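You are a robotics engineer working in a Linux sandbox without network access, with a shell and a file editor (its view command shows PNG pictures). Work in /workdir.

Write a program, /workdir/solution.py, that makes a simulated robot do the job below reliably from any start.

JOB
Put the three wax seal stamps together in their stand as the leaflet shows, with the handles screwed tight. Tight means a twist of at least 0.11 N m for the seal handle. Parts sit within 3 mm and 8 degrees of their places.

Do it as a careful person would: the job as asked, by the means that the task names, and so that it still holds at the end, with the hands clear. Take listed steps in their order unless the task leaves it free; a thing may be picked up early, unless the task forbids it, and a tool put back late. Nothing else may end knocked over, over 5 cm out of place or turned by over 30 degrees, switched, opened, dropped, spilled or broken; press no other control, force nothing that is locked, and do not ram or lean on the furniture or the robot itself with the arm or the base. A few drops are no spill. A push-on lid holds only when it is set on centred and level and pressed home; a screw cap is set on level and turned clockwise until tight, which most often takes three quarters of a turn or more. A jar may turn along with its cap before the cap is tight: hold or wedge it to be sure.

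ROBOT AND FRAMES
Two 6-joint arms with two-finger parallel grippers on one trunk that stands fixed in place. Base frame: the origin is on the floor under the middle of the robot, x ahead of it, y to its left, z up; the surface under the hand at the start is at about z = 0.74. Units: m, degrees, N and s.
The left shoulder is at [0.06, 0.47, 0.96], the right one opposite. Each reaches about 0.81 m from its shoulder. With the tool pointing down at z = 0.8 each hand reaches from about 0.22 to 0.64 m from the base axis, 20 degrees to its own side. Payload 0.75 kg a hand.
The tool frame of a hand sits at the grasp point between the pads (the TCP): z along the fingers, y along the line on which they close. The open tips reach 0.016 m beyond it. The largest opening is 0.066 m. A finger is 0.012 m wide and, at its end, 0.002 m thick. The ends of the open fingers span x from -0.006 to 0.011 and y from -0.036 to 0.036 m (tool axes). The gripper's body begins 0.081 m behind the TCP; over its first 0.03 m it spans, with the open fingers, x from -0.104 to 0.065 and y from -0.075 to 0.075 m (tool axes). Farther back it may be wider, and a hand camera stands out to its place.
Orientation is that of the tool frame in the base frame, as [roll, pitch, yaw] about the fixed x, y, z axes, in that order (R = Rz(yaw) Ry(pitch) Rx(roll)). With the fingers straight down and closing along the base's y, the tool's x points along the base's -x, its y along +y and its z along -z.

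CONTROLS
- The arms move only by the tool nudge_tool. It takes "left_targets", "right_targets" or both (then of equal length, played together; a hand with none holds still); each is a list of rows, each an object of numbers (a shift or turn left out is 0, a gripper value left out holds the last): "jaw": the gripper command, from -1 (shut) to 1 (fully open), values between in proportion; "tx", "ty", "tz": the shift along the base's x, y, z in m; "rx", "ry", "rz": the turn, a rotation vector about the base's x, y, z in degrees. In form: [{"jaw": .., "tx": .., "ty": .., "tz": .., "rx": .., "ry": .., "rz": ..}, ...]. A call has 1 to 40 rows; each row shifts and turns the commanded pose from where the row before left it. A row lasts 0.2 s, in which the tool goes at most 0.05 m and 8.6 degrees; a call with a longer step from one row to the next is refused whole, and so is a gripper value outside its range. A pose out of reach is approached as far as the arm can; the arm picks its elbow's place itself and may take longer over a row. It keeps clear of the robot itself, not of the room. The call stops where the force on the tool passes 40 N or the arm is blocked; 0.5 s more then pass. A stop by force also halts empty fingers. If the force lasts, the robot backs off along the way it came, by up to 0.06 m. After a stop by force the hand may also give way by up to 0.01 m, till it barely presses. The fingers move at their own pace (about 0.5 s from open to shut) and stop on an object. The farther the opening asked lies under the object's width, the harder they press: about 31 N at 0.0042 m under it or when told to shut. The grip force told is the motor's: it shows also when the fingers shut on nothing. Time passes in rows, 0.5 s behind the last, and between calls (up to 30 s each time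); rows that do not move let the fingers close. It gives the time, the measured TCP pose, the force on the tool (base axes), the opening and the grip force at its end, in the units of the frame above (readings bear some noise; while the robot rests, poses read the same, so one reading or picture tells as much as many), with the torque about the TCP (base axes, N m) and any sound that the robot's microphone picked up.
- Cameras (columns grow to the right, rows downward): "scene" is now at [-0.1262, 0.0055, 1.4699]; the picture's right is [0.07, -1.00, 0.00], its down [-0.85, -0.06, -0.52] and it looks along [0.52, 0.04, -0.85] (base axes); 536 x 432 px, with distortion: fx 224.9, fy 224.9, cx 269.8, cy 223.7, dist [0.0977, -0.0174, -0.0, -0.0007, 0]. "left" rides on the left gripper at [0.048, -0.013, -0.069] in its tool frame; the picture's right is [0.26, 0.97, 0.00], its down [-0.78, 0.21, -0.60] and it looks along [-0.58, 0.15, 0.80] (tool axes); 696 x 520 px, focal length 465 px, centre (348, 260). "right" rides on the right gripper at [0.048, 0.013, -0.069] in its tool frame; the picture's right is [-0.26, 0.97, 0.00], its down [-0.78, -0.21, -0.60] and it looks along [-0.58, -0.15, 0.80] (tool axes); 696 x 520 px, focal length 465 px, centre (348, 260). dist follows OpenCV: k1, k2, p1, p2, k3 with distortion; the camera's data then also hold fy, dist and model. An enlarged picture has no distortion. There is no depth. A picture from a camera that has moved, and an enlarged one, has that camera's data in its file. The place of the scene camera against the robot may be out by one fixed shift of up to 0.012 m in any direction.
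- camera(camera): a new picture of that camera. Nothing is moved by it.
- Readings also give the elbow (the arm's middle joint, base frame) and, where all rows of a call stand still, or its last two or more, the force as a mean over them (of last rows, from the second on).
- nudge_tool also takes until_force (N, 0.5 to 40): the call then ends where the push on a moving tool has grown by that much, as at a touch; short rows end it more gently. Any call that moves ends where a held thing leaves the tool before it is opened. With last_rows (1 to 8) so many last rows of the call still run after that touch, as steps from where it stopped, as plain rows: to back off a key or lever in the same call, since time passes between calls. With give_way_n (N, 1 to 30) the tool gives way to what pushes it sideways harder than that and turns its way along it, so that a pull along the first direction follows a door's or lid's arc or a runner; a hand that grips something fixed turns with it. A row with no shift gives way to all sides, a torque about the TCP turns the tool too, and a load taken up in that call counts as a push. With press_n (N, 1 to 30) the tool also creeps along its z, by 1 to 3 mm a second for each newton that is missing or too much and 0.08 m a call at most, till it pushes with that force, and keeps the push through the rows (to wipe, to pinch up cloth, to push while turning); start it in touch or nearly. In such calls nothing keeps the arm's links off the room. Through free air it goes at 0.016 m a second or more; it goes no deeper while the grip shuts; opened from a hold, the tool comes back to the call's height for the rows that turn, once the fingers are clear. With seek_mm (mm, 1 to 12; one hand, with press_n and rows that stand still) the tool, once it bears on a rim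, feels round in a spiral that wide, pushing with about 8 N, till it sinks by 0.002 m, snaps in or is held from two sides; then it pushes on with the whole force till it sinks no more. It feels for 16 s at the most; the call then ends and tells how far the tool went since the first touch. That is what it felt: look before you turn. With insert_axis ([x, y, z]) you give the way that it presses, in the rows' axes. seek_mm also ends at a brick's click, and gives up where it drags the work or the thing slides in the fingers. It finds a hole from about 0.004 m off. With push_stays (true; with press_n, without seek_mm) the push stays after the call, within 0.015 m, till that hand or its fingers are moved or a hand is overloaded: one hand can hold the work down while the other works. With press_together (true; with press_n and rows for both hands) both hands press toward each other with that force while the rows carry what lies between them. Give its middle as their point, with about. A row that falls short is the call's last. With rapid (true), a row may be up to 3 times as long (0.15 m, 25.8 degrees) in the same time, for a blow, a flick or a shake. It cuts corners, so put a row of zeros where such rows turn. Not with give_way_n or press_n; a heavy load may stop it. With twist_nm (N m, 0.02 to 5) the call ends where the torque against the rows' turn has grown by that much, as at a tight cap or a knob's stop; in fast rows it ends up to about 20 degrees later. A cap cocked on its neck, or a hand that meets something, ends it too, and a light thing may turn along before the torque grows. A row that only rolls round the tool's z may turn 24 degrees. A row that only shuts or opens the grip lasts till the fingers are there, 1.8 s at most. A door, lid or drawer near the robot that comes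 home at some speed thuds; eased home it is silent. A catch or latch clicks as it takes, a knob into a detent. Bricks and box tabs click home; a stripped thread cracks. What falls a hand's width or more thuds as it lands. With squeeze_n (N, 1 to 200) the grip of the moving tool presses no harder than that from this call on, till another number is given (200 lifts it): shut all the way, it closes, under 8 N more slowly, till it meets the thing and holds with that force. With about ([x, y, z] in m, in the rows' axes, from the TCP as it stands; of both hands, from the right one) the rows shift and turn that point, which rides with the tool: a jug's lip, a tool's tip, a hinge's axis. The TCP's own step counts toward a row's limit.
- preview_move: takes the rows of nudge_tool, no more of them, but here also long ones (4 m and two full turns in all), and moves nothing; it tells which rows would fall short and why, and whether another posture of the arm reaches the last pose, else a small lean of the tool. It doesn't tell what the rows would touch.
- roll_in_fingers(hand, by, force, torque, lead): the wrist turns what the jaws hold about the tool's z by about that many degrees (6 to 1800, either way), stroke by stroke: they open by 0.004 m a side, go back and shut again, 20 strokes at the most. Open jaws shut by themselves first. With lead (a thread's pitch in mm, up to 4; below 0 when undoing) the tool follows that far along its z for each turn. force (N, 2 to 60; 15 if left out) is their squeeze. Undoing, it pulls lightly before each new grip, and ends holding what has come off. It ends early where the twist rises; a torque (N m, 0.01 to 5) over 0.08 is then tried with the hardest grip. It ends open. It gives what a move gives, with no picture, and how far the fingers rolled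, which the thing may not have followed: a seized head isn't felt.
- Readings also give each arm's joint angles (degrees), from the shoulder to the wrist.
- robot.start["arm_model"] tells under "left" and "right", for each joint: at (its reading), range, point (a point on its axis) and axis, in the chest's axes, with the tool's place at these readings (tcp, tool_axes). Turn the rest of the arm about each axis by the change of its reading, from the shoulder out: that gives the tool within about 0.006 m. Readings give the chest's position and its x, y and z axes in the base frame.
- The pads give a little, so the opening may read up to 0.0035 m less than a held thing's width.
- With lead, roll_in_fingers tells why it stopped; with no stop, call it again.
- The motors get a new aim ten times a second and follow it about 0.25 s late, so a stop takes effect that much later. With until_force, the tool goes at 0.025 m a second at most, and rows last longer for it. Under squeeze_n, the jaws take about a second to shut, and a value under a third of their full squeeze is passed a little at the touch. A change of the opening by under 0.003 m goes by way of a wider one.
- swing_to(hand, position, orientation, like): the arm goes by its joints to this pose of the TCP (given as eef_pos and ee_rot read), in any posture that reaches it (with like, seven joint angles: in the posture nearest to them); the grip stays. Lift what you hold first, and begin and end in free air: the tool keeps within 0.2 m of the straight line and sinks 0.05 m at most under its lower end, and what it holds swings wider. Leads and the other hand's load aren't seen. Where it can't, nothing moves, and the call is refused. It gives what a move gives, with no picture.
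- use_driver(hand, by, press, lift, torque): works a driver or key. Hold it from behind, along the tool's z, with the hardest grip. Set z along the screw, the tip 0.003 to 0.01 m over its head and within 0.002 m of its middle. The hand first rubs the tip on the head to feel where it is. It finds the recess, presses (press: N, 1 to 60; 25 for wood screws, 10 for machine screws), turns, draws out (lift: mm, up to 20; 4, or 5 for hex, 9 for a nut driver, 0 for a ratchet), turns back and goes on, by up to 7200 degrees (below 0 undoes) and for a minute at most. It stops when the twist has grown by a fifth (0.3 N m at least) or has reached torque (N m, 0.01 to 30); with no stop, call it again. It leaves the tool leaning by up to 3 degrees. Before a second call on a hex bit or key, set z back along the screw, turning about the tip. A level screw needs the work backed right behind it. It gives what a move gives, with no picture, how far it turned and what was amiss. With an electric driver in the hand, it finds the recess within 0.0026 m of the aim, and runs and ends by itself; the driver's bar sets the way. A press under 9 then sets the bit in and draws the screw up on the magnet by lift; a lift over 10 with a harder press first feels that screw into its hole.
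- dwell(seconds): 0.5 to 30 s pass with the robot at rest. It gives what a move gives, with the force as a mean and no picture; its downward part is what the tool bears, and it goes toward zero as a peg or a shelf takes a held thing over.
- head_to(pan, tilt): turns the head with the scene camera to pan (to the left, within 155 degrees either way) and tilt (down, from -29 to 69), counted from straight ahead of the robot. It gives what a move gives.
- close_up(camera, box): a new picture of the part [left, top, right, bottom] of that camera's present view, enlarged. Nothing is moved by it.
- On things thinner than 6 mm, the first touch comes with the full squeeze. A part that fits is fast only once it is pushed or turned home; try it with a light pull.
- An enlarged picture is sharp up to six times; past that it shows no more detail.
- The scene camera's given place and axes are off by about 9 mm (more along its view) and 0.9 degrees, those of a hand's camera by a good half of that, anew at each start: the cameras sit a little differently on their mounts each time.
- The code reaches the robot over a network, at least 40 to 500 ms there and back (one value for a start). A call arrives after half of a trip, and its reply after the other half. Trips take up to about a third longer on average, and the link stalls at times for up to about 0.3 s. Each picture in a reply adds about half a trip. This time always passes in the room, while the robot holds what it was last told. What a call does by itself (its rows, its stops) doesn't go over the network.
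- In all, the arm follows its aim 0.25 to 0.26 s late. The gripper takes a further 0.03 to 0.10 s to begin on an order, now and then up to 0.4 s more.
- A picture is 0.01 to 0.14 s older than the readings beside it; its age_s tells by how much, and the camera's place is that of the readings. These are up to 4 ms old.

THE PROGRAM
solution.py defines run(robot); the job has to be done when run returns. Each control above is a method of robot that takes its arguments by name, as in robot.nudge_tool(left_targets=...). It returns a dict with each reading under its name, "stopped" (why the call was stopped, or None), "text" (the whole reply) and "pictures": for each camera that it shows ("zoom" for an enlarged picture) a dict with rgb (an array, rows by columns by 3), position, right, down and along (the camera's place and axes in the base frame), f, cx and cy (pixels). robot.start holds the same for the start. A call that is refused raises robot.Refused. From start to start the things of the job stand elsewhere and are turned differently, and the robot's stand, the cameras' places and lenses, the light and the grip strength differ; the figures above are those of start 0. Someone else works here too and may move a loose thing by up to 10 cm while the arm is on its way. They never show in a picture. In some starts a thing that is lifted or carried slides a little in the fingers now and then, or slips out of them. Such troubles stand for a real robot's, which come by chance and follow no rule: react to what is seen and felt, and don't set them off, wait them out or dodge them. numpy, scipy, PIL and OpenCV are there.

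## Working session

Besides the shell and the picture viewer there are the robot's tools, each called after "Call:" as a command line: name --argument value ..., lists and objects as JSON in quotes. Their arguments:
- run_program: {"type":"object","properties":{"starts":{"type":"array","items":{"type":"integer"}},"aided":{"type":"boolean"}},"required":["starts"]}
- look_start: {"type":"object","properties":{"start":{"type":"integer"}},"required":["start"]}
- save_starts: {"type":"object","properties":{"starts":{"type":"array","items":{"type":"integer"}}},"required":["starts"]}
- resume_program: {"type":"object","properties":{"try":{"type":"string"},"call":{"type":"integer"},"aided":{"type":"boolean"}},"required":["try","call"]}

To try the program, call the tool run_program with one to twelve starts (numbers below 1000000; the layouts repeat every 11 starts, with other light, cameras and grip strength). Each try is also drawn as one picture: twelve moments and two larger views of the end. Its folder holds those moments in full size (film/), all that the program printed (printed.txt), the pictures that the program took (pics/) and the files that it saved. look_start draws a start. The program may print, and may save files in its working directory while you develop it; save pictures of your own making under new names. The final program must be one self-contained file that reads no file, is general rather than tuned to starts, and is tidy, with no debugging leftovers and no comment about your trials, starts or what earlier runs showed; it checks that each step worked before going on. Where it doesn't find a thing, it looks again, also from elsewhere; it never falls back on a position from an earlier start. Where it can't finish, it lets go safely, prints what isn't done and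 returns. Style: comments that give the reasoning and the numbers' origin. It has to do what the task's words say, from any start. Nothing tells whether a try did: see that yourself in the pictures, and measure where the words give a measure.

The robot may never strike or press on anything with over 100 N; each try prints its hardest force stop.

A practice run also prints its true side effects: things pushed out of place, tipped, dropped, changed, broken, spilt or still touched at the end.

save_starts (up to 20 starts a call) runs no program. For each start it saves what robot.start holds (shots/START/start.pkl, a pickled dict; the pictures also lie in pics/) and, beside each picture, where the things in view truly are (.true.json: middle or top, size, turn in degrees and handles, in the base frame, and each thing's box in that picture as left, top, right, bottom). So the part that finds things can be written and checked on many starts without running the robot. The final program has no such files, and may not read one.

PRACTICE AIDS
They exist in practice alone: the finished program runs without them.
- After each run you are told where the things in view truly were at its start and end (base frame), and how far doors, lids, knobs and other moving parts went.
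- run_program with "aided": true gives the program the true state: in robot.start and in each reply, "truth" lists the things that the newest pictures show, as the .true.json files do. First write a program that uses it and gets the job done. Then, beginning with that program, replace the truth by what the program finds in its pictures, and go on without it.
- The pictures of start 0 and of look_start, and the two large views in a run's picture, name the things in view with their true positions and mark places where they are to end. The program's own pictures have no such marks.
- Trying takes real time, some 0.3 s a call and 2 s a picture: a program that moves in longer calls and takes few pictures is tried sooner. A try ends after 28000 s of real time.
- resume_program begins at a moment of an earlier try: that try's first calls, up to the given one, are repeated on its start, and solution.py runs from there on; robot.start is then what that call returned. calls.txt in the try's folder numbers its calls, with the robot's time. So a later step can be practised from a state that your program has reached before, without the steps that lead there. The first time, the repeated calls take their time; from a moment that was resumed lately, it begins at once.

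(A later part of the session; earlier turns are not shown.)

```bash
cd /workdir && cat src/a_geom.py src/b_view.py
```

```text
import itertools

import cv2
import numpy as np
from scipy.spatial.transform import Rotation

MM = 0.001
DEG = np.pi / 180
UP = np.array([0.0, 0.0, 1.0])


# ---------------------------------------------------------------- poses (4x4 matrices, or arrays of them)

def rot(vector):
    """Rotation matrix of a rotation vector (radians)."""
    return cv2.Rodrigues(np.asarray(vector, float))[0]


def rotvec(R):
    return Rotation.from_matrix(R[:3, :3]).as_rotvec()


def turn_about(axis, angle):
    """Rotation matrices about x, y or z (0, 1, 2), one for each angle given."""
    i, j = (axis + 1) % 3, (axis + 2) % 3
    R = np.zeros(np.shape(angle) + (3, 3))
    R[..., axis, axis] = 1
    R[..., i, i] = R[..., j, j] = np.cos(angle)
    R[..., j, i], R[..., i, j] = np.sin(angle), -np.sin(angle)
    return R


def ry(angle):
    return turn_about(1, angle)


def rz(angle):
    return turn_about(2, angle)


def pose(R=np.eye(3), p=(0, 0, 0)):
    T = np.zeros(np.broadcast_shapes(np.shape(R)[:-2], np.shape(p)[:-1]) + (4, 4))
    T[..., :3, :3], T[..., :3, 3], T[..., 3, 3] = R, p, 1
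    return T


def inv(T):
    return pose(T[:3, :3].T, -T[:3, :3].T @ T[:3, 3])


def apply(T, points):
    return np.asarray(points) @ T[:3, :3].T + T[:3, 3]


def shifted(T, d):
    return pose(T[..., :3, :3], T[..., :3, 3] + d)


def backed(T, distance):
    """T drawn back along its own z."""
    return shifted(T, -distance * T[..., :3, 2])


def nudged(T, d):
    """T shifted by d[:3] and turned about its own origin by d[3:], both in the outer frame."""
    return pose(rot(d[3:]) @ T[:3, :3], T[:3, 3] + d[:3])


def change(T, T0):
    """The d for which nudged(T0, d) is T."""
    return np.r_[T[:3, 3] - T0[:3, 3], rotvec(T[:3, :3] @ T0[:3, :3].T)]


def wrap(a, period=2 * np.pi):
    return (a + period / 2) % period - period / 2


def unit(v):
    return v / (np.linalg.norm(v, axis=-1, keepdims=True) + 1e-12)


def norm(v):
    return float(np.linalg.norm(v))


def heading(v):
    return float(np.arctan2(v[1], v[0]))


def lean_of(T):
    """Angle between a pose's z axis and the vertical."""
    return float(np.arccos(np.clip(T[2, 2], -1, 1)))


# ---------------------------------------------------------------- shapes

def circle(radius, n=32):
    a = 2 * np.pi * np.arange(n) / n
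    return radius * np.c_[np.cos(a), np.sin(a)]


def rectangle(length, width):
    return np.array([[1, -1], [1, 1], [-1, 1], [-1, -1]]) * [length / 2, width / 2]


def ring(polygon, z):
    return np.c_[polygon, np.full(len(polygon), z)]


class Shape:
    """A body made of convex blocks, with lines drawn on them; it tells which edges an eye sees."""

    def __init__(self):
        self.points = np.zeros((0, 3))
        self.planes = np.zeros((0, 4))      # outward normal and offset of each face
        self.edges = np.zeros((0, 4), int)  # two points, two faces
        self.crease = np.zeros(0, bool)     # seen also where it isn't on the outline
        self.owner = np.zeros(0, int)       # the block that an edge belongs to
        self.mouth = np.zeros(0, int)       # the pocket that it lies in, or -1
        self.blocks, self.mouths = [], []

    def _add(self, points, edges, crease, mouth=-1):
        edges = np.array(edges) + [len(self.points), len(self.points), 0, 0]
        self.points = np.vstack([self.points, points])
        self.edges = np.vstack([self.edges, edges])
        self.crease = np.r_[self.crease, crease].astype(bool)
        self.owner = np.r_[self.owner, np.full(len(edges), len(self.blocks) - 1)]
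        self.mouth = np.r_[self.mouth, np.full(len(edges), mouth)]

    def block(self, rings, creases=True):
        """Adds the convex skin over rings of equally many points, given counter-clockwise from below up."""
        rings = np.array(rings)
        m, n = rings.shape[:2]
        after = np.roll(rings, -1, axis=1)
        normals = unit(np.cross(after[1:] - rings[:-1], rings[1:] - after[:-1])).reshape(-1, 3)
        ends = [sign * unit(np.cross(rings[k], after[k]).sum(0)) for k, sign in ((0, -1), (-1, 1))]
        normals = np.vstack([normals, ends])
        offsets = np.sum(normals * np.vstack([rings[:-1].reshape(-1, 3), rings[0, 0], rings[-1, 0]]), 1)
        first, bottom, top = len(self.planes), (m - 1) * n, (m - 1) * n + 1
        edges = []
        for k, i in itertools.product(range(m), range(n)):
            edges.append((k * n + i, k * n + (i + 1) % n,
                          (k - 1) * n + i if k else bottom, k * n + i if k < m - 1 else top))
            if k < m - 1:
                edges.append((k * n + i, (k + 1) * n + i, k * n + (i - 1) % n, k * n + i))
        edges = np.array(edges)
        sharp = np.sum(normals[edges[:, 2]] * normals[edges[:, 3]], 1) < np.cos(40 * DEG)
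        self.planes = np.vstack([self.planes, np.c_[normals, offsets]])
        self.blocks.append((slice(first, len(self.planes)), slice(len(self.points), len(self.points) + m * n)))
        self._add(rings.reshape(-1, 3), edges + [0, 0, first, first], sharp & creases)
        return self

    def turned(self, profile, creases=True):
        """Adds a round block from (radius, height) pairs in mm."""
        return self.block([ring(circle(r * MM), z * MM) for r, z in profile], creases)

    def _face(self, normal):
        faces = self.blocks[-1][0]
        return faces.start + int(np.argmax(self.planes[faces, :3] @ normal))

    def mark(self, loop, normal):
        """Draws a closed line on the last block's face with that normal."""
        n, face = len(loop), self._face(normal)
        self._add(loop, [(i, (i + 1) % n, face, face) for i in range(n)], np.ones(n))
        return self

    def sink(self, mouth, throat, floor):
        """Sinks a pocket into the last block's top. Its lead-in is shaded almost like the top, so the
        mouth counts as an edge only where it hides what lies behind."""
        n, top, first = len(mouth), self._face(UP), len(self.planes)
        for upper, lower in ((mouth, throat), (throat, floor)):
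            normals = unit(np.cross(np.roll(upper, -1, 0) - upper, lower - upper))
            self.planes = np.vstack([self.planes, np.c_[normals, np.sum(normals * upper, 1)]])
        self.mouths.append((mouth, throat))
        i = np.arange(n)
        lead, wall, line = first + i, first + n + i, np.c_[i, (i + 1) % n]
        self._add(mouth, np.c_[line, np.full(n, top), lead], np.zeros(n))
        self._add(throat, np.c_[line, lead, lead], np.ones(n), len(self.mouths) - 1)
        self._add(floor, np.c_[line, wall, wall], np.ones(n), len(self.mouths) - 1)
        return self

    def hides(self, points, eye, owner=None):
        """Which of the points lie behind a block, other than their own, as seen from the eye."""
        hidden = np.zeros(len(points), bool)
        for k, (faces, _) in enumerate(self.blocks):
            normals, offsets = self.planes[faces, :3], self.planes[faces, 3]
            here = points @ normals.T - offsets + 0.05 * MM
            there = normals @ eye - offsets
            cross = here / np.where(np.abs(here - there) < 1e-12, 1e-12, here - there)
            enter = np.where(here > 0, np.where(there > 0, 2.0, cross), 0.0).max(1)
            leave = np.where((here <= 0) & (there > 0), cross, 1.0).min(1)
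            hidden |= (enter < leave) & (True if owner is None else owner != k)
        return hidden

    def seen_edges(self, eye, step):
        """Points about every `step` along the edges in sight: edge numbers and fractions along them."""
        front = self.planes[:, :3] @ eye > self.planes[:, 3]
        a, b = front[self.edges[:, 2]], front[self.edges[:, 3]]
        ids = np.flatnonzero((a != b) | (a & self.crease))
        start, end = self.points[self.edges[ids, 0]], self.points[self.edges[ids, 1]]
        length = np.linalg.norm(np.cross(end - start, unit(start - eye)), axis=1) + 1e-9
        total = np.cumsum(length)
        s = np.arange(step / 2, total[-1], step)
        k = np.searchsorted(total, s)
        ids, along = ids[k], 1 - (total[k] - s) / length[k]
        points = start[k] + along[:, None] * (end[k] - start[k])
        keep = ~self.hides(points, eye, self.owner[ids])
        for number, rims in enumerate(self.mouths):
            i = np.flatnonzero(self.mouth[ids] == number)
            for rim in rims:
                t = (rim[0, 2] - points[i, 2]) / (eye[2] - points[i, 2])
                at = (points[i] + t[:, None] * (eye - points[i]))[:, None, :2] - rim[:, :2]
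                side = (np.roll(rim, -1, 0) - rim)[:, :2]
                keep[i] &= (side[:, 0] * at[..., 1] - side[:, 1] * at[..., 0] > -1e-9).all(1)
        return ids[keep], along[keep]

    def on_edges(self, ids, along):
        """The points and directions that seen_edges names."""
        start, end = self.points[self.edges[ids, 0]], self.points[self.edges[ids, 1]]
        return start + along[:, None] * (end - start), unit(end - start)


# ---------------------------------------------------------------- fitting shapes to pictures

class View:
    """One picture with its colour gradients. Poses that it is given are in the camera's frame."""

    def __init__(self, picture):
        self.rgb = np.ascontiguousarray(picture["rgb"][..., :3])
        self.height, self.width = self.rgb.shape[:2]
        self.f = picture["f"]
        self.centre = np.array([picture["cx"], picture["cy"]]) - 0.5   # to array indices
        axes = np.array([picture["right"], picture["down"], picture["along"]]).T
        self.told = pose(Rotation.from_matrix(axes).as_matrix(), picture["position"])
        # Logarithms make an edge on the dark stand count like one on the bright board. The two
        # colour channels are blind to shadows, so they weigh more.
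        r, g, b = np.moveaxis(np.log(self.rgb.astype(np.float32) + 24), 2, 0)
        self.tone = np.dstack([cv2.GaussianBlur((r + 2 * g + b) / 4, (0, 0), 1.0),
                               cv2.GaussianBlur(1.5 * (r - g), (0, 0), 1.4),
                               cv2.GaussianBlur(1.2 * ((r + g) / 2 - b), (0, 0), 1.4)])
        self.gx = cv2.Scharr(self.tone, -1, 1, 0) / 32
        self.gy = cv2.Scharr(self.tone, -1, 0, 1) / 32
        # An edge has to stand out from the grain, which the median gradient measures.
        grain = np.median(np.sqrt((self.gx[::4, ::4] ** 2 + self.gy[::4, ::4] ** 2).sum(2)))
        self.faint = max(0.008, 2.0 * float(grain))
        self.free = np.ones((self.height, self.width), np.uint8)
        self.free[:2] = self.free[-2:] = self.free[:, :2] = self.free[:, -2:] = 0
        if "covered" in picture:
            self.free &= cv2.erode(picture["covered"].astype(np.uint8), np.ones((7, 7)))
        self._maps = {}

    def tint(self, name):
        """From 0 to 1, how surely each pixel has that colour. Wood stays under 0.5 and 0.6 in the two
        colour channels, and a colour cast moves them by about 0.1."""
        red, yellow = self.tone[..., 1], self.tone[..., 2]
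        excess = {"red": red - 0.55, "teal": -red - 0.25, "gold": np.minimum(yellow - 0.6, 0.9 - red)}[name]
        return np.clip(excess / 0.25, 0, 1)

    def roundness(self, radius):
        """High where edges of all directions lie within that radius, as at a small round thing."""
        xx, xy, yy = (self.gx ** 2).sum(2), (self.gx * self.gy).sum(2), (self.gy ** 2).sum(2)
        xx, xy, yy = (cv2.GaussianBlur(m / (xx + yy + (2 * self.faint) ** 2), (0, 0), 0.7 * radius) for m in (xx, xy, yy))
        return (xx + yy) / 2 - np.hypot((xx - yy) / 2, xy)

    def project(self, points):
        return self.centre + self.f * points[..., :2] / np.maximum(points[..., 2:], 1e-3)

    def ray(self, pixel):
        return unit(np.r_[(np.asarray(pixel) - self.centre) / self.f, 1])

    def silhouette(self, shape, T, grow=0):
        mask = np.zeros((self.height, self.width), np.uint8)
        for _, points in shape.blocks:
            points = apply(T, shape.points[points])
            if points[:, 2].min() > 2 * MM:
                hull = cv2.convexHull(np.clip(self.project(points), -3e4, 3e4).astype(np.float32))
                cv2.fillConvexPoly(mask, np.round(hull * 4).astype(np.int32), 1, shift=2)
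        if grow:
            kernel = cv2.getStructuringElement(cv2.MORPH_ELLIPSE, (2 * abs(grow) + 1,) * 2)
            mask = (cv2.dilate if grow > 0 else cv2.erode)(mask, kernel)
        return mask > 0

    def is_free(self, pixels):
        u, v = np.round(pixels).astype(int).T
        inside = (u >= 0) & (u < self.width) & (v >= 0) & (v < self.height)
        return inside & (self.free[v.clip(0, self.height - 1), u.clip(0, self.width - 1)] > 0)

    def outline(self, shape, T, others=(), spacing=3.0, clip=True):
        """The shape's edges in sight: points in space, pixels, and the edges' normals in the picture."""
        eye = inv(T)[:3, 3]
        ids, along = shape.seen_edges(eye, spacing * max(norm(eye), 0.08) / self.f)
        points, tangents = shape.on_edges(ids, along)
        points, tangents = apply(T, points), tangents @ T[:3, :3].T
        pixels = self.project(points)
        keep = np.flatnonzero((points[:, 2] > 0.015) & (self.is_free(pixels) if clip else True))
        for other, where in others:
            back = inv(where)
            keep = keep[~other.hides(apply(back, points[keep]), back[:3, 3])]
        points, pixels = points[keep], pixels[keep]
        way = unit(self.project(points + 1e-4 * tangents[keep]) - pixels)
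        self.sampled = ids[keep], along[keep]
        return points, pixels, np.c_[way[:, 1], -way[:, 0]]

    def find_edges(self, pixels, normals, reach):
        """Along each normal: the offsets tried, and the strength (0 to 1) of the edges found at them."""
        s = np.arange(-np.ceil(reach) - 1, np.ceil(reach) + 1.1, 0.5 if reach < 6 else 1.0)
        at = (pixels[:, None] + s[:, None] * normals[:, None]).astype(np.float32)
        gx, gy = (cv2.remap(g, at, None, cv2.INTER_LINEAR) for g in (self.gx, self.gy))
        nx, ny = normals[:, 0, None, None], normals[:, 1, None, None]
        across = np.linalg.norm(nx * gx + ny * gy, axis=2)
        clean = np.maximum(across - 1.5 * np.linalg.norm(ny * gx - nx * gy, axis=2), 0)[:, 1:-1]
        before, here, after = across[:, :-2], across[:, 1:-1], across[:, 2:]
        peak = (here > before) & (here >= after) & (cv2.remap(self.free, at, None, cv2.INTER_NEAREST)[:, 1:-1] > 0)
        bend = np.minimum(before - 2 * here + after, -1e-9)
        offsets = s[1:-1] + (s[1] - s[0]) * np.clip(0.5 * (before - after) / bend, -0.5, 0.5)
        return offsets, np.where(peak, clean ** 2 / (clean ** 2 + self.faint ** 2) * (1 + clean / (clean + 0.05)) / 2, 0)

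    def match(self, pixels, normals, reach):
        """For each point the offset of its likeliest edge, and a weight that fades with that offset."""
        offsets, strength = self.find_edges(pixels, normals, 2 * reach)
        worth = strength * np.exp(-0.5 * (offsets / reach) ** 2)
        best = np.arange(len(pixels)), worth.argmax(1)
        return offsets[best], worth[best]

    def jacobian(self, points, normals, origin):
        """Pixels that edge points move along their normals, by shift and by turn about the origin."""
        z = points[:, 2:]
        by_shift = self.f / z * np.c_[normals, -np.sum(normals * points[:, :2], 1, keepdims=True) / z]
        return np.c_[by_shift, np.cross(points - origin, by_shift)]

    def edge_maps(self, blur):
        """For twelve directions, how well each pixel passes for an edge with that normal."""
        if blur not in self._maps:
            xx, xy, yy = (self.gx ** 2).sum(2), (self.gx * self.gy).sum(2), (self.gy ** 2).sum(2)
            kernel = cv2.getStructuringElement(cv2.MORPH_ELLIPSE, (2 * blur + 1,) * 2)
            maps = []
            for a in np.arange(12) * np.pi / 12:
                across = np.maximum(np.cos(a) ** 2 * xx + np.sin(2 * a) * xy + np.sin(a) ** 2 * yy, 0)
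                clean = np.maximum(np.sqrt(across) - 1.5 * np.sqrt(np.maximum(xx + yy - across, 0)), 0)
                clean = (clean ** 2 / (clean ** 2 + (1.5 * self.faint) ** 2)).astype(np.float32)
                wide = (cv2.dilate(clean, kernel) + cv2.GaussianBlur(clean, (0, 0), 0.7)) / 2
                maps.append(np.where(self.free > 0, 255 * wide, UNSEEN).astype(np.uint8))
            self._maps[blur] = np.pad(maps, ((0, 0), (BORDER, BORDER), (BORDER, BORDER)), constant_values=UNSEEN)
        return self._maps[blur]

    def slide(self, shape, T, reach, others=(), blur=2, most=160):
        """Slides the shape's outline over the picture by up to `reach` pixels: best score, and its pose."""
        points, pixels, normals = self.outline(shape, T, others, clip=False)
        reach = int(min(reach, BORDER // 2))
        near = (np.abs(pixels - [self.width / 2, self.height / 2])
                < np.array([self.width, self.height]) / 2 + reach - 2).all(1)
        if near.sum() < 8:
            return 0.0, T
        take = np.flatnonzero(near)
        take = take[np.linspace(0, len(take) - 1, min(most, len(take))).astype(int)]
        maps = self.edge_maps(blur)
        bins = np.round(np.arctan2(normals[take, 1], normals[take, 0]) * 12 / np.pi).astype(int) % 12
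        total = np.zeros((2 * reach + 1,) * 2, np.float32)
        for k, (u, v) in zip(bins, np.round(pixels[take]).astype(int) + BORDER - reach):
            total += maps[k, v:v + 2 * reach + 1, u:u + 2 * reach + 1]
        _, score, _, best = cv2.minMaxLoc(total)
        middle = pixels[take].mean(0)
        swing = rot(np.cross(self.ray(middle), self.ray(middle + best - reach)))
        return score / 255 / len(take), pose(swing) @ T


UNSEEN = 40   # of 255, what a hidden stretch of outline scores: about as much as chance gives one in sight
BORDER = 240  # pixels round the edge maps, for outlines that slide out of the picture


def stitched(pictures):
    """One picture out of enlarged ones that a camera took from one place."""
    f = max(p["f"] for p in pictures)
    corners = np.array([(np.array([(0, 0), p["rgb"].shape[1::-1]]) - (p["cx"], p["cy"])) * f / p["f"] for p in pictures])
    centre = -corners.min((0, 1))
    size = tuple(np.ceil(corners.max((0, 1)) + centre).astype(int).tolist())
    total = 0
    for picture, (u, v) in zip(pictures, corners[:, 0] + centre):
        scale = f / picture["f"]
        inward = [np.minimum(np.arange(n), np.arange(n)[::-1]) for n in picture["rgb"].shape[:2]]
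        weight = np.minimum.outer(*inward).astype(np.float32)[..., None]   # fades the seams
        warp = np.array([[scale, 0, u + (scale - 1) / 2], [0, scale, v + (scale - 1) / 2]])
        total = total + cv2.warpAffine(np.dstack([picture["rgb"][..., :3] * weight, weight]), warp, size)
    rgb = (total[..., :3] / np.maximum(total[..., 3:], 1e-6)).round().astype(np.uint8)
    return dict(pictures[0], rgb=rgb, covered=total[..., 3] > 0, f=f, cx=centre[0], cy=centre[1])


class Fit:
    """A shape's pose as fitted to edges, with what the edges tell of it and how many were found."""

    def __init__(self, T, information, support, count):
        self.T, self.information, self.support, self.count = T, information, support, count
        self.surprise = 0.0   # squared distance from the expected pose, in standard deviations


def fit_pose(sights, T, prior, reaches=(6, 4, 3, 2, 1.5, 1.2, 1.2), others=(), expected=None):
    """Pulls shapes that share one pose onto the edges of views from one place; `sights` pairs them.

    `prior` is the information (6x6) that holds the pose near `expected`; `reaches` are in pixels.
    """
    expected = T if expected is None else expected
    information, support, count = np.zeros((6, 6)), 0.0, 0
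    for reach in reaches:
        rows = []
        for view, shape in sights:
            points, pixels, normals = view.outline(shape, T, others)
            if len(points) >= 8:
                offsets, weights = view.match(pixels, normals, reach)
                # Neighbouring points err alike, and bevels blur an edge by about 0.1 mm: a point
                # is worth much less than its own sharpness suggests.
                error = np.hypot(0.35, 0.1 * MM * view.f / points[:, 2]) * 4 * max(1, reach / 2)
                rows.append(np.c_[view.jacobian(points, normals, T[:3, 3]), offsets, weights, error])
        if not rows:
            return Fit(T, np.zeros((6, 6)), 0.0, 0)
        rows = np.vstack(rows)
        J, offsets, weights, error = rows[:, :6], rows[:, 6], rows[:, 7], rows[:, 8]
        step = np.zeros(6)
        for _ in range(3):
            w = weights / error ** 2 / (1 + ((offsets - J @ step) / (0.6 * reach)) ** 2)
            information = J.T @ (w[:, None] * J)
            step = np.linalg.solve(information + prior, J.T @ (w * offsets) - prior @ change(T, expected))
        T = nudged(T, step)
        support, count = float(np.mean(weights)), len(weights)
    return Fit(T, information, support, count)


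def spread(shift, turn):
    """Information of a pose known to within that shift and turn."""
    return np.diag(1 / np.r_[np.broadcast_to(shift, 3), np.broadcast_to(turn, 3)] ** 2)
```

```bash
cd /workdir && cat src/c_things.py src/d_belief.py
```

```text
# ---------------------------------------------------------------- the things of the job
# Sizes are in mm, measured in enlarged pictures. Each thing's frame stands in the middle of its
# underside, z up its axis. The stand's x points away from its label, that is, away from the robot.

TABLE = 0.74
BOARD_TOP, STAND_TOP, POCKET_FLOOR = 9 * MM, 22 * MM, 16 * MM
BOSS, STUD = 21 * MM, 42 * MM   # heights on a die: where the collar comes to rest, and the stud's tip
COLLAR_LENGTH = 13 * MM


def hexagon(across_flats):
    return circle(across_flats / np.sqrt(3), 6) @ rz(np.pi / 2)[:2, :2].T


def grown(polygon, by):
    side = unit(np.roll(polygon, -1, 0) - polygon)
    after = np.c_[side[:, 1], -side[:, 0]]
    before = np.roll(after, 1, 0)
    return polygon + by * (after + before) / (1 + np.sum(after * before, 1))[:, None]


def slab(length, width, low, high, rounding=0, at=(0, 0)):
    """An obstacle: an upright prism with rounded corners, as its middle, half sizes and corner radius."""
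    return np.array([*at, (low + high) / 2, length / 2, width / 2, (high - low) / 2, rounding]) * MM


def post(radius, low, high, at=(0, 0)):
    return slab(2 * radius, 2 * radius, low, high, radius, at)


class Kind:
    """How a thing looks, what room it takes, how it can come to rest, and where it is gripped.

    `rests` pairs each way of lying on a level surface with the turn after which it looks the same.
    Parts are gripped on a round stretch, `grip` up their axis, where they are `width` thick, by fingers
    that lean up to `slant` against that axis. Let go with a tilt of `sway`, a part rights itself.
    """

    def __init__(self, name, shape, solids, rests=((np.eye(3), 0),), tint=None, period=0, grip=0, width=0, slant=180, sway=0):
        self.name, self.shape, self.solids, self.tint = name, shape, np.array(solids), tint
        self.period, self.grip, self.width = period * DEG, grip * MM, width * MM
        self.slant, self.sway = slant * DEG, sway * DEG
        self.middle = (shape.points.min(0) + shape.points.max(0)) / 2
        self.rests = [(self.resting(R), repeat) for R, repeat in rests]

    def resting(self, R):
        """Its pose when turned by R, with its middle over the origin and its lowest point at height 0."""
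        return pose(R, np.r_[-(R @ self.middle)[:2], -(self.shape.points @ R[2]).min()])


def die_kind(name, outline, period, base):
    shape = (Shape().block([ring(outline * MM, z * MM) for z in (0.2, 11.8)])
             .turned([(8, 11.8), (8, 20.9)]).turned([(4, 20.9), (4, 40.3), (3.1, 42)]))
    # It may stand, lean on an edge, or lie on a face (90 degrees) or on the stud's tip (about 106).
    ways = [(22, side) for side in range(0, period, min(45, period // 2))] + [(98, side) for side in range(0, period, 90)]
    rests = [(np.eye(3), period * DEG)] + [(ry(tilt * DEG) @ rz(side * DEG), 360 * DEG) for tilt, side in ways]
    kind = Kind(f"{name} die", shape, [base, post(8, 12, 21), post(4, 21, 42)], rests, "gold", period,
                grip=32, width=8, slant=95, sway=20)
    kind.outline = outline * MM
    return kind


def handle_kind(colour, tint):
    profile = [(8.75, 0), (8.75, 10.5), (7.3, 20), (13.75, 42), (13.75, 63), (13.2, 65), (8.4, 69.5), (4.6, 72)]
    shape = Shape().turned(profile[:3]).mark(ring(circle(4.3 * MM), 0), -UP).turned(profile[2:], creases=False)
    return Kind(f"{colour} handle", shape, [post(9, 0, 28), post(13.75, 28, 72)],
                [(np.eye(3), 0), (ry(86 * DEG), 360 * DEG)], tint, grip=50, width=27.5)


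def collar_kind():
    hole = circle(4.5 * MM)
    shape = Shape().turned([(9, 0), (9, 13)]).mark(ring(hole, COLLAR_LENGTH), UP).mark(ring(hole, 0), -UP)
    return Kind("collar", shape, [post(9, 0, 13)], [(np.eye(3), 0), (ry(90 * DEG), 180 * DEG)],
                grip=10.3, width=18, sway=24)


# The leaflet's three stamps, from left to right: the pocket's place along the stand, the die and the handle.
STAMPS = [(60 * MM, die_kind("square", rectangle(24, 24), 90, slab(24, 24, 0, 12)), handle_kind("red", "red")),
          (0.0, die_kind("hexagonal", hexagon(25.6), 60, post(14.8, 0, 12)), handle_kind("teal", "teal")),
          (-60 * MM, die_kind("oblong", rectangle(19, 34), 180, slab(19, 34, 0, 12)), handle_kind("yellow", "gold"))]


def stand_kind():
    # The rounded top edges show 0.9 mm below the top. A pocket is 0.6 mm wider all round than its
    # die, and has a lead-in of 1.6 mm.
    shape = Shape().block([ring(rectangle(64, 196) * MM, z * MM) for z in (0, 21.1)])
    for y, die, _ in STAMPS:
        wall = grown(die.outline, 0.6 * MM) + [0, y]
        shape.sink(ring(grown(wall, 1.6 * MM), 21.9 * MM), ring(wall, 20.3 * MM), ring(wall, POCKET_FLOOR))
    label = np.array([[-32.2, y, z] for y, z in ((40.1, 7.8), (-40.1, 7.8), (-40.1, 19), (40.1, 19))])
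    shape.mark(label * MM, np.array([-1, 0, 0]))
    corner_blocks = [slab(82, 34, 0, 8, at=(0, y)) for y in (90, -90)]
    return Kind("stand", shape, [slab(64, 196, 0, 22)] + corner_blocks)


def board_kind():
    pegs = [(35, 225), (5, 165), (-55, 165), (60, -165), (-20, -225), (-55, -165)]
    shape = Shape().block([ring(rectangle(200, 530) * MM, z) for z in (0, BOARD_TOP)])
    return Kind("board", shape, [slab(200, 530, 0, 9)] + [post(3.5, 9, 17, peg) for peg in pegs])


def leaflet_kind():
    shape = Shape().block([ring(rectangle(1, 420) * MM, z * MM) for z in (0, 306)])
    frame = np.array([(-0.6, y, z) for y, z in ((202, 8), (-202, 8), (-202, 280), (202, 280))])
    shape.mark(frame * MM, np.array([-1, 0, 0]))
    return Kind("leaflet", shape, [slab(4, 420, 0, 306)], [(ry(29.5 * DEG), 0)])


STAND, BOARD, LEAFLET, COLLAR = stand_kind(), board_kind(), leaflet_kind(), collar_kind()
BOARD_FROM_STAND = pose(p=(-25 * MM, 0, -BOARD_TOP))


# ---------------------------------------------------------------- the hand, in the tool frame

FINGERTIP = 16.8 * MM


def finger_shape(opening):
    """Both fingers, as far back as the hand's camera sees them."""
    shape = Shape()
    for side in (1, -1):
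        rings = []
        for z, (x0, x1), (y0, y1) in ((-25 * MM, (-16.6, 16.4), (4.06, 20.4)), (FINGERTIP, (-1.7, 8.3), (0, 1.6))):
            corners = np.array([(x1, y0), (x1, y1), (x0, y1), (x0, y0)]) * MM + [0, opening / 2]
            rings.append(ring((corners * [1, side])[::side], z))
        shape.block(rings)
    real = (shape.points[shape.edges[:, :2], 2] > 0).any(1)   # the cut at the back is no edge
    shape.edges, shape.crease, shape.owner, shape.mouth = (
        a[real] for a in (shape.edges, shape.crease, shape.owner, shape.mouth))
    return shape


def finger_mask(opening):
    """Both fingers at full length and a little too large, to keep their edges out of other things' fits."""
    sections = np.array([(-60, -30, 30, 4, 34), (-25, -18, 18, 3.3, 21.5), (17.6, -2.5, 9.1, -0.5, 2.4)]) * MM
    shape = Shape()
    for side in (1, -1):
        rings = [ring(((np.array([(x1, y0), (x1, y1), (x0, y1), (x0, y0)]) + [0, opening / 2]) * [1, side])[::side], z)
                 for z, x0, x1, y0, y1 in sections]
        shape.block(rings[:2]).block(rings[1:])
    return shape


# ---------------------------------------------------------------- what is known, and how well

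def covariance(shift, turn, axes=np.eye(3), about=np.zeros(3)):
    """Of a pose that may be off by so much along and round those axes, which meet at `about` from its origin."""
    A = np.zeros((6, 6))
    A[:3, :3] = axes * np.broadcast_to(shift, 3)
    A[3:, 3:] = axes * np.broadcast_to(turn, 3)
    A[:3, 3:] = np.cross(about, A[3:, 3:].T).T
    return A @ A.T


class Belief:
    """A Kalman filter over named vectors and poses: the robot's own errors and the things' places.

    Every sighting ties a camera to a thing, so the arms get calibrated while they work.
    """

    def __init__(self):
        self.value, self.rows, self.P = {}, {}, np.zeros((0, 0))

    def put(self, key, value, doubt):
        """Sets an unknown and its covariance, forgetting what was known of it."""
        if key not in self.rows:
            self.rows[key] = slice(len(self.P), len(self.P) + len(doubt))
            self.P = np.pad(self.P, (0, len(doubt)))
        self.value[key] = np.array(value, float)
        self.P[self.rows[key]] = self.P[:, self.rows[key]] = 0
        self.loosen(key, doubt)

    def loosen(self, key, doubt):
        self.P[self.rows[key], self.rows[key]] += doubt

    def fade(self, key, keep, doubt):
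        """Lets a passing error decay towards zero and be replaced by a new one."""
        self.value[key] = keep * self.value[key]
        self.P[self.rows[key]] *= keep
        self.P[:, self.rows[key]] *= keep
        self.loosen(key, (1 - keep ** 2) * doubt)

    @staticmethod
    def _moved(value, d):
        return nudged(value, d) if value.ndim == 2 else value + d

    def expect(self, relation):
        """For a function from the values to a pose: that pose, its Jacobian and its covariance."""
        asked = _Asked(self.value)
        T = relation(asked)
        J = np.zeros((6, len(self.P)))
        for key in asked.keys:
            rows = self.rows[key]
            for row, d in enumerate(1e-5 * np.eye(rows.stop - rows.start), rows.start):
                J[:, row] = change(relation({**self.value, key: self._moved(self.value[key], d)}), T) / 1e-5
        return T, J, J @ self.P @ J.T + covariance(0.03 * MM, 0.02 * DEG)

    def learn(self, relation, fit):
        """Takes in a fit that was made with the relation's expectation as its prior."""
        _, J, S = self.expect(relation)
        prior = np.linalg.inv(S)
        gain = self.P @ J.T @ prior
        for _ in range(2):   # twice, as the first errors are too large to be linear
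            step = gain @ change(fit.T, relation(self.value))
            self.value = {key: self._moved(value, step[self.rows[key]]) for key, value in self.value.items()}
        self.P -= gain @ (S - np.linalg.inv(prior + fit.information)) @ gain.T
        self.P = (self.P + self.P.T) / 2


class _Asked:
    """Notes which values a relation depends on."""

    def __init__(self, values):
        self.values, self.keys = values, set()

    def __getitem__(self, key):
        self.keys.add(key)
        return self.values[key]
```

```bash
cd /workdir && cat src/e_arm.py
```

```text
# ---------------------------------------------------------------- the arms
# Link lengths and joint ranges are those of robot.start["arm_model"]. The joints are counted here as
# azimuth, shoulder, elbow, and the wrist's roll, pitch and roll.

UPPER_ARM, FOREARM, WRIST_TO_TCP = np.hypot(0.3, 0.06), 0.3, 0.1997
CRANK = np.arctan2(0.06, 0.3)
DOWN = np.diag([-1.0, 1.0, -1.0])
OPENING = 66 * MM


def forward(shoulder, q):
    q = np.moveaxis(q, -1, 0)
    azimuth, forearm = rz(q[0]), ry(q[1] + q[2])
    wrist = azimuth @ (UPPER_ARM * ry(q[1] + CRANK) + FOREARM * forearm)
    R = azimuth @ forearm @ rz(q[3]) @ ry(q[4]) @ rz(q[5])
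    return pose(R, shoulder + wrist[..., 2] + WRIST_TO_TCP * R[..., 2])


def inverse(shoulder, T):
    """Joint angles for a tool pose; for one out of reach, those of the stretched arm."""
    x, y, z = np.moveaxis(backed(T, WRIST_TO_TCP)[..., :3, 3] - shoulder, -1, 0)
    d = np.sqrt(x ** 2 + y ** 2 + z ** 2).clip(0.05, UPPER_ARM + FOREARM - 1e-6)
    azimuth, polar = np.arctan2(y, x), np.arctan2(np.hypot(x, y), z)
    upper = polar - np.arccos((UPPER_ARM ** 2 + d ** 2 - FOREARM ** 2) / (2 * UPPER_ARM * d))
    fore = polar + np.arccos((FOREARM ** 2 + d ** 2 - UPPER_ARM ** 2) / (2 * FOREARM * d))
    M = np.moveaxis(ry(-fore) @ rz(-azimuth) @ T[..., :3, :3], (-2, -1), (0, 1))
    return np.stack([azimuth, upper - CRANK, fore - upper + CRANK, np.arctan2(M[1, 2], M[0, 2]),
                     np.arccos(M[2, 2].clip(-1, 1)), np.arctan2(M[2, 1], -M[2, 0])], -1)


def leaning(azimuth, lean):
    """Tool axes with the fingers closing level and pointing down and, by `lean`, towards that azimuth."""
    return rz(azimuth) @ ry(-lean) @ DOWN


def line(A, B, step, turn):
    """Poses from A (left out) to B, at most `step` and `turn` apart."""
    d = change(B, A)
    n = int(max(norm(d[:3]) / step, norm(d[3:]) / turn)) + 1
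    return [nudged(A, d * k / n) for k in range(1, n + 1)]


class Halted(Exception):
    """A move was cut short: by force, or because the held thing left the fingers."""


class Link:
    """The robot's controls, and its newest readings."""

    def __init__(self, robot):
        self.robot, self.reading = robot, robot.start

    def call(self, name, **arguments):
        reply = getattr(self.robot, name)(**arguments)
        if "left_eef_pos" in reply:
            self.reading = reply
        return reply


class Arm:
    """Moves the true tool, which lies off the read one, against the joints' friction."""

    # A joint is a spring (N m per radian, from the force readings) with dry friction: it moves only
    # once its aim leads it by the angles of `leads`, and rests wherever the lead lies between them.
    STIFFNESS = np.array([1.6, 2.2, 2.8, 0.7, 0.8, 0.4]) / DEG
    OFFSET = np.diag(np.array([1.0, 1.5, 1.5, 2.5, 2.5, 2.0]) * DEG) ** 2       # between motor and link
    WANDER = np.diag(np.array([0.04, 0.05, 0.08, 0.15, 0.15, 0.15]) * DEG) ** 2  # its part that goes with posture
    # Within the joints' own ranges, but the elbow stays bent by 23 degrees: straighter than that, its
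    # friction reads as the 40 N that stop a move. The wrist stays bent too, or its rolls would race.
    RANGE = np.array([[-170, -98, CRANK / DEG + 23, -150, 12, -165], [170, 69.5, 165, 150, 120, 165]]) * DEG

    def __init__(self, link, belief, name):
        self.link, self.belief, self.name = link, belief, name
        self.sign = 1 if name == "left" else -1
        self.shoulder = (np.round(link.reading["chest position"], 3)
                         + link.robot.start["arm_model"][name]["point"][1])
        self.aim, self.synced, self.parked, self.load = None, False, False, None
        self.extra_lead = np.zeros((2, 6))
        self.last_seen = self.q
        belief.put((name, "offset"), np.zeros(6), self.OFFSET)
        belief.put((name, "wander"), np.zeros(6), self.WANDER)

    def reading(self, what):
        return self.link.reading[f"{self.name}_{what}"]

    @property
    def q(self):
        R = Rotation.from_euler("xyz", self.reading("ee_rot"), degrees=True).as_matrix()
        return inverse(self.shoulder, pose(R, self.reading("eef_pos")))

    @property
    def width(self):
        return self.reading("gripper_width")

    def error(self, values=None):
        values = values or self.belief.value
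        return values[self.name, "offset"] + values[self.name, "wander"]

    def pose(self, values=None):
        """Where the tool truly is, as far as is known."""
        return forward(self.shoulder, self.q + self.error(values))

    def jacobian(self, q):
        T = forward(self.shoulder, q)
        return np.array([change(forward(self.shoulder, q + d), T) for d in 1e-5 * np.eye(6)]).T / 1e-5

    def leads(self, q):
        """How far the aim has to lead each joint that is to move backwards, and forwards."""
        out = UPPER_ARM * np.sin(q[1] + CRANK) + FOREARM * np.sin(q[1] + q[2]) - 0.5   # loads the shoulder
        return self.extra_lead + DEG * np.array([[-0.18, -2.8 - 5.4 * out, -0.87, -0.2, -0.3, -0.22],
                                                 [0.18, -0.33 - 1.5 * out, 0.08, 0.2, 0.18, 0.22]])

    def swing(self, T):
        """Goes to a read pose through free air. Rows are steps from the aim, and only this sets it outright."""
        angles = Rotation.from_matrix(T[:3, :3]).as_euler("xyz", degrees=True).round(1)
        place = T[:3, 3].round(4)
        self.link.call("swing_to", hand=self.name, position=place.tolist(), orientation=angles.tolist())
        self.aim = pose(Rotation.from_euler("xyz", angles, degrees=True).as_matrix(), place)
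        self.synced = True

    def go(self, *legs):
        """Follows true joint angles through free air, and learns from how far the joints fell short."""
        move = Move(self)
        for leg in legs:
            move.through(leg).wait(1)
        move.wait(1).run()
        short = move.q - self.q
        for joint in np.flatnonzero((np.abs(move.last_run) > 1 * DEG) & (np.abs(short) < 0.8 * DEG)):
            self.extra_lead[int(move.last_run[joint] > 0), joint] += 0.15 * short[joint]

    def straight(self, A, B, step):
        return inverse(self.shoulder, np.array(line(A, B, step, 6 * DEG)))

    def between(self, a, b):
        """A way by the joints, which keeps the wrist bent if it is bent at both ends."""
        d = change(forward(self.shoulder, b), forward(self.shoulder, a))
        n = int(max(norm(d[:3]) / 0.035, norm(d[3:]) / (7 * DEG), np.abs(b - a).max() / (9 * DEG))) + 1
        return np.linspace(a, b, n + 1)[1:]

    def raised(self, T, by):
        """T lifted, and drawn in where that would stretch an arm that is nearly straight."""
        wrist = backed(T, WRIST_TO_TCP)[..., :3, 3] - self.shoulder
        before, after = (np.linalg.norm(v, axis=-1, keepdims=True) for v in (wrist, wrist + UP * by))
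        return shifted(T, (wrist + UP * by) * np.minimum(1, before.clip(0.56) / after) - wrist)

    def strain(self, tools):
        """A cost that grows from 0 as a tool pose brings a joint near the end of its range; infinite beyond."""
        q = inverse(self.shoulder, tools) - self.error()
        left = np.minimum(q - self.RANGE[0], self.RANGE[1] - q)
        nearness = (1 - left / (np.array([10, 4, 17, 130, 18, 145]) * DEG)).clip(0)
        return np.where(left > 0, [1, 1, 4, 1, 1.5, 1.2] * nearness ** 2, np.inf).sum(-1)

    def trim(self, point, goal, within):
        """Brings a point of the tool over a goal. The azimuth and the wrist's pitch do it, since they
        have the least friction; the tool tilts by a third of a degree for each millimetre."""
        for _ in range(4):
            tool = self.pose()
            miss = (goal - apply(tool, point))[:2]
            if norm(miss) < within:
                break
            J = self.jacobian(self.q)
            J = (J[:3] + np.cross(J[3:].T, tool[:3, :3] @ point).T)[:2]
            step = np.zeros(6)
            step[[0, 4]] = np.linalg.solve(J[:, [0, 4]], miss)
            step[np.linalg.norm(J, axis=0) * np.abs(step) < within / 2] = 0
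            Move(self).through([self.q + self.error() + step.clip(-2 * DEG, 2 * DEG)]).wait(1).run()
        return norm((goal - apply(self.pose(), point))[:2])


class Move:
    """Collects one arm's rows, with the aim leading each joint by what its friction takes."""

    def __init__(self, arm):
        self.arm, self.rows = arm, []
        self.q, self.push, self.last_run = arm.q, np.zeros(6), np.zeros(6)
        back, ahead = arm.leads(self.q)
        # 0 where the joint is about to move backwards, 1 where forwards.
        self.taut = np.clip((inverse(arm.shoulder, arm.aim) - self.q - back) / (ahead - back), 0, 1)

    def _aim(self, taut):
        arm = self.arm
        back, ahead = arm.leads(self.q)
        goal = forward(arm.shoulder, self.q + back + taut * (ahead - back) + self.push)
        for T in line(arm.aim, goal, 0.049, 8.55 * DEG):
            d = change(T, arm.aim)
            d = np.r_[d[:3].round(4), (d[3:] / DEG).round(2)]   # as the robot rounds them
            arm.aim = nudged(arm.aim, np.r_[d[:3], d[3:] * DEG])
            self.rows.append(dict(zip(("tx", "ty", "tz", "rx", "ry", "rz"), d.tolist())))

    def _push(self, down):
        return -down * self.arm.jacobian(self.q)[2] / Arm.STIFFNESS if down else np.zeros(6)

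    def through(self, route, down=0.0):
        """Goes through true joint angles, a row for each, pressing down with `down` newtons meanwhile."""
        for k, goal in enumerate(route):
            step = goal - self.arm.error() - self.q
            self.last_run = np.where(step * self.last_run < 0, step, self.last_run + step)
            taut = np.clip(self.taut + step / (0.1 * DEG), 0, 1)
            if k == 0 and abs(taut - self.taut)[1:3].max() > 0.3:
                # Shoulder and elbow first take up their slack, or the other joints would run ahead.
                self._aim(0.15 * self.taut + 0.85 * taut)
            self.q, self.taut = self.q + step, taut
            self.push = self._push(down)
            self._aim(taut)
        return self

    def press(self, down, rows=1):
        """Changes the downward push where the tool stands."""
        first, last = self.push, self._push(down)
        for k in range(1, rows + 1):
            self.push = first + (last - first) * k / rows
            self._aim(self.taut)
        return self

    def open(self, width):
        self.rows.append({"jaw": round(float(np.clip(2 * width / OPENING - 1, -1, 1)), 3)})
        return self

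    def shut(self):
        return self.open(0)

    def wait(self, rows):
        self.rows += [{}] * rows
        return self

    def run(self, **options):
        arm = self.arm
        for first in range(0, len(self.rows), 40):
            reply = arm.link.call("nudge_tool", **{f"{arm.name}_targets": self.rows[first:first + 40]}, **options)
            if reply["stopped"]:
                arm.aim, arm.synced = forward(arm.shoulder, arm.q), False
                raise Halted(reply["stopped"])
```

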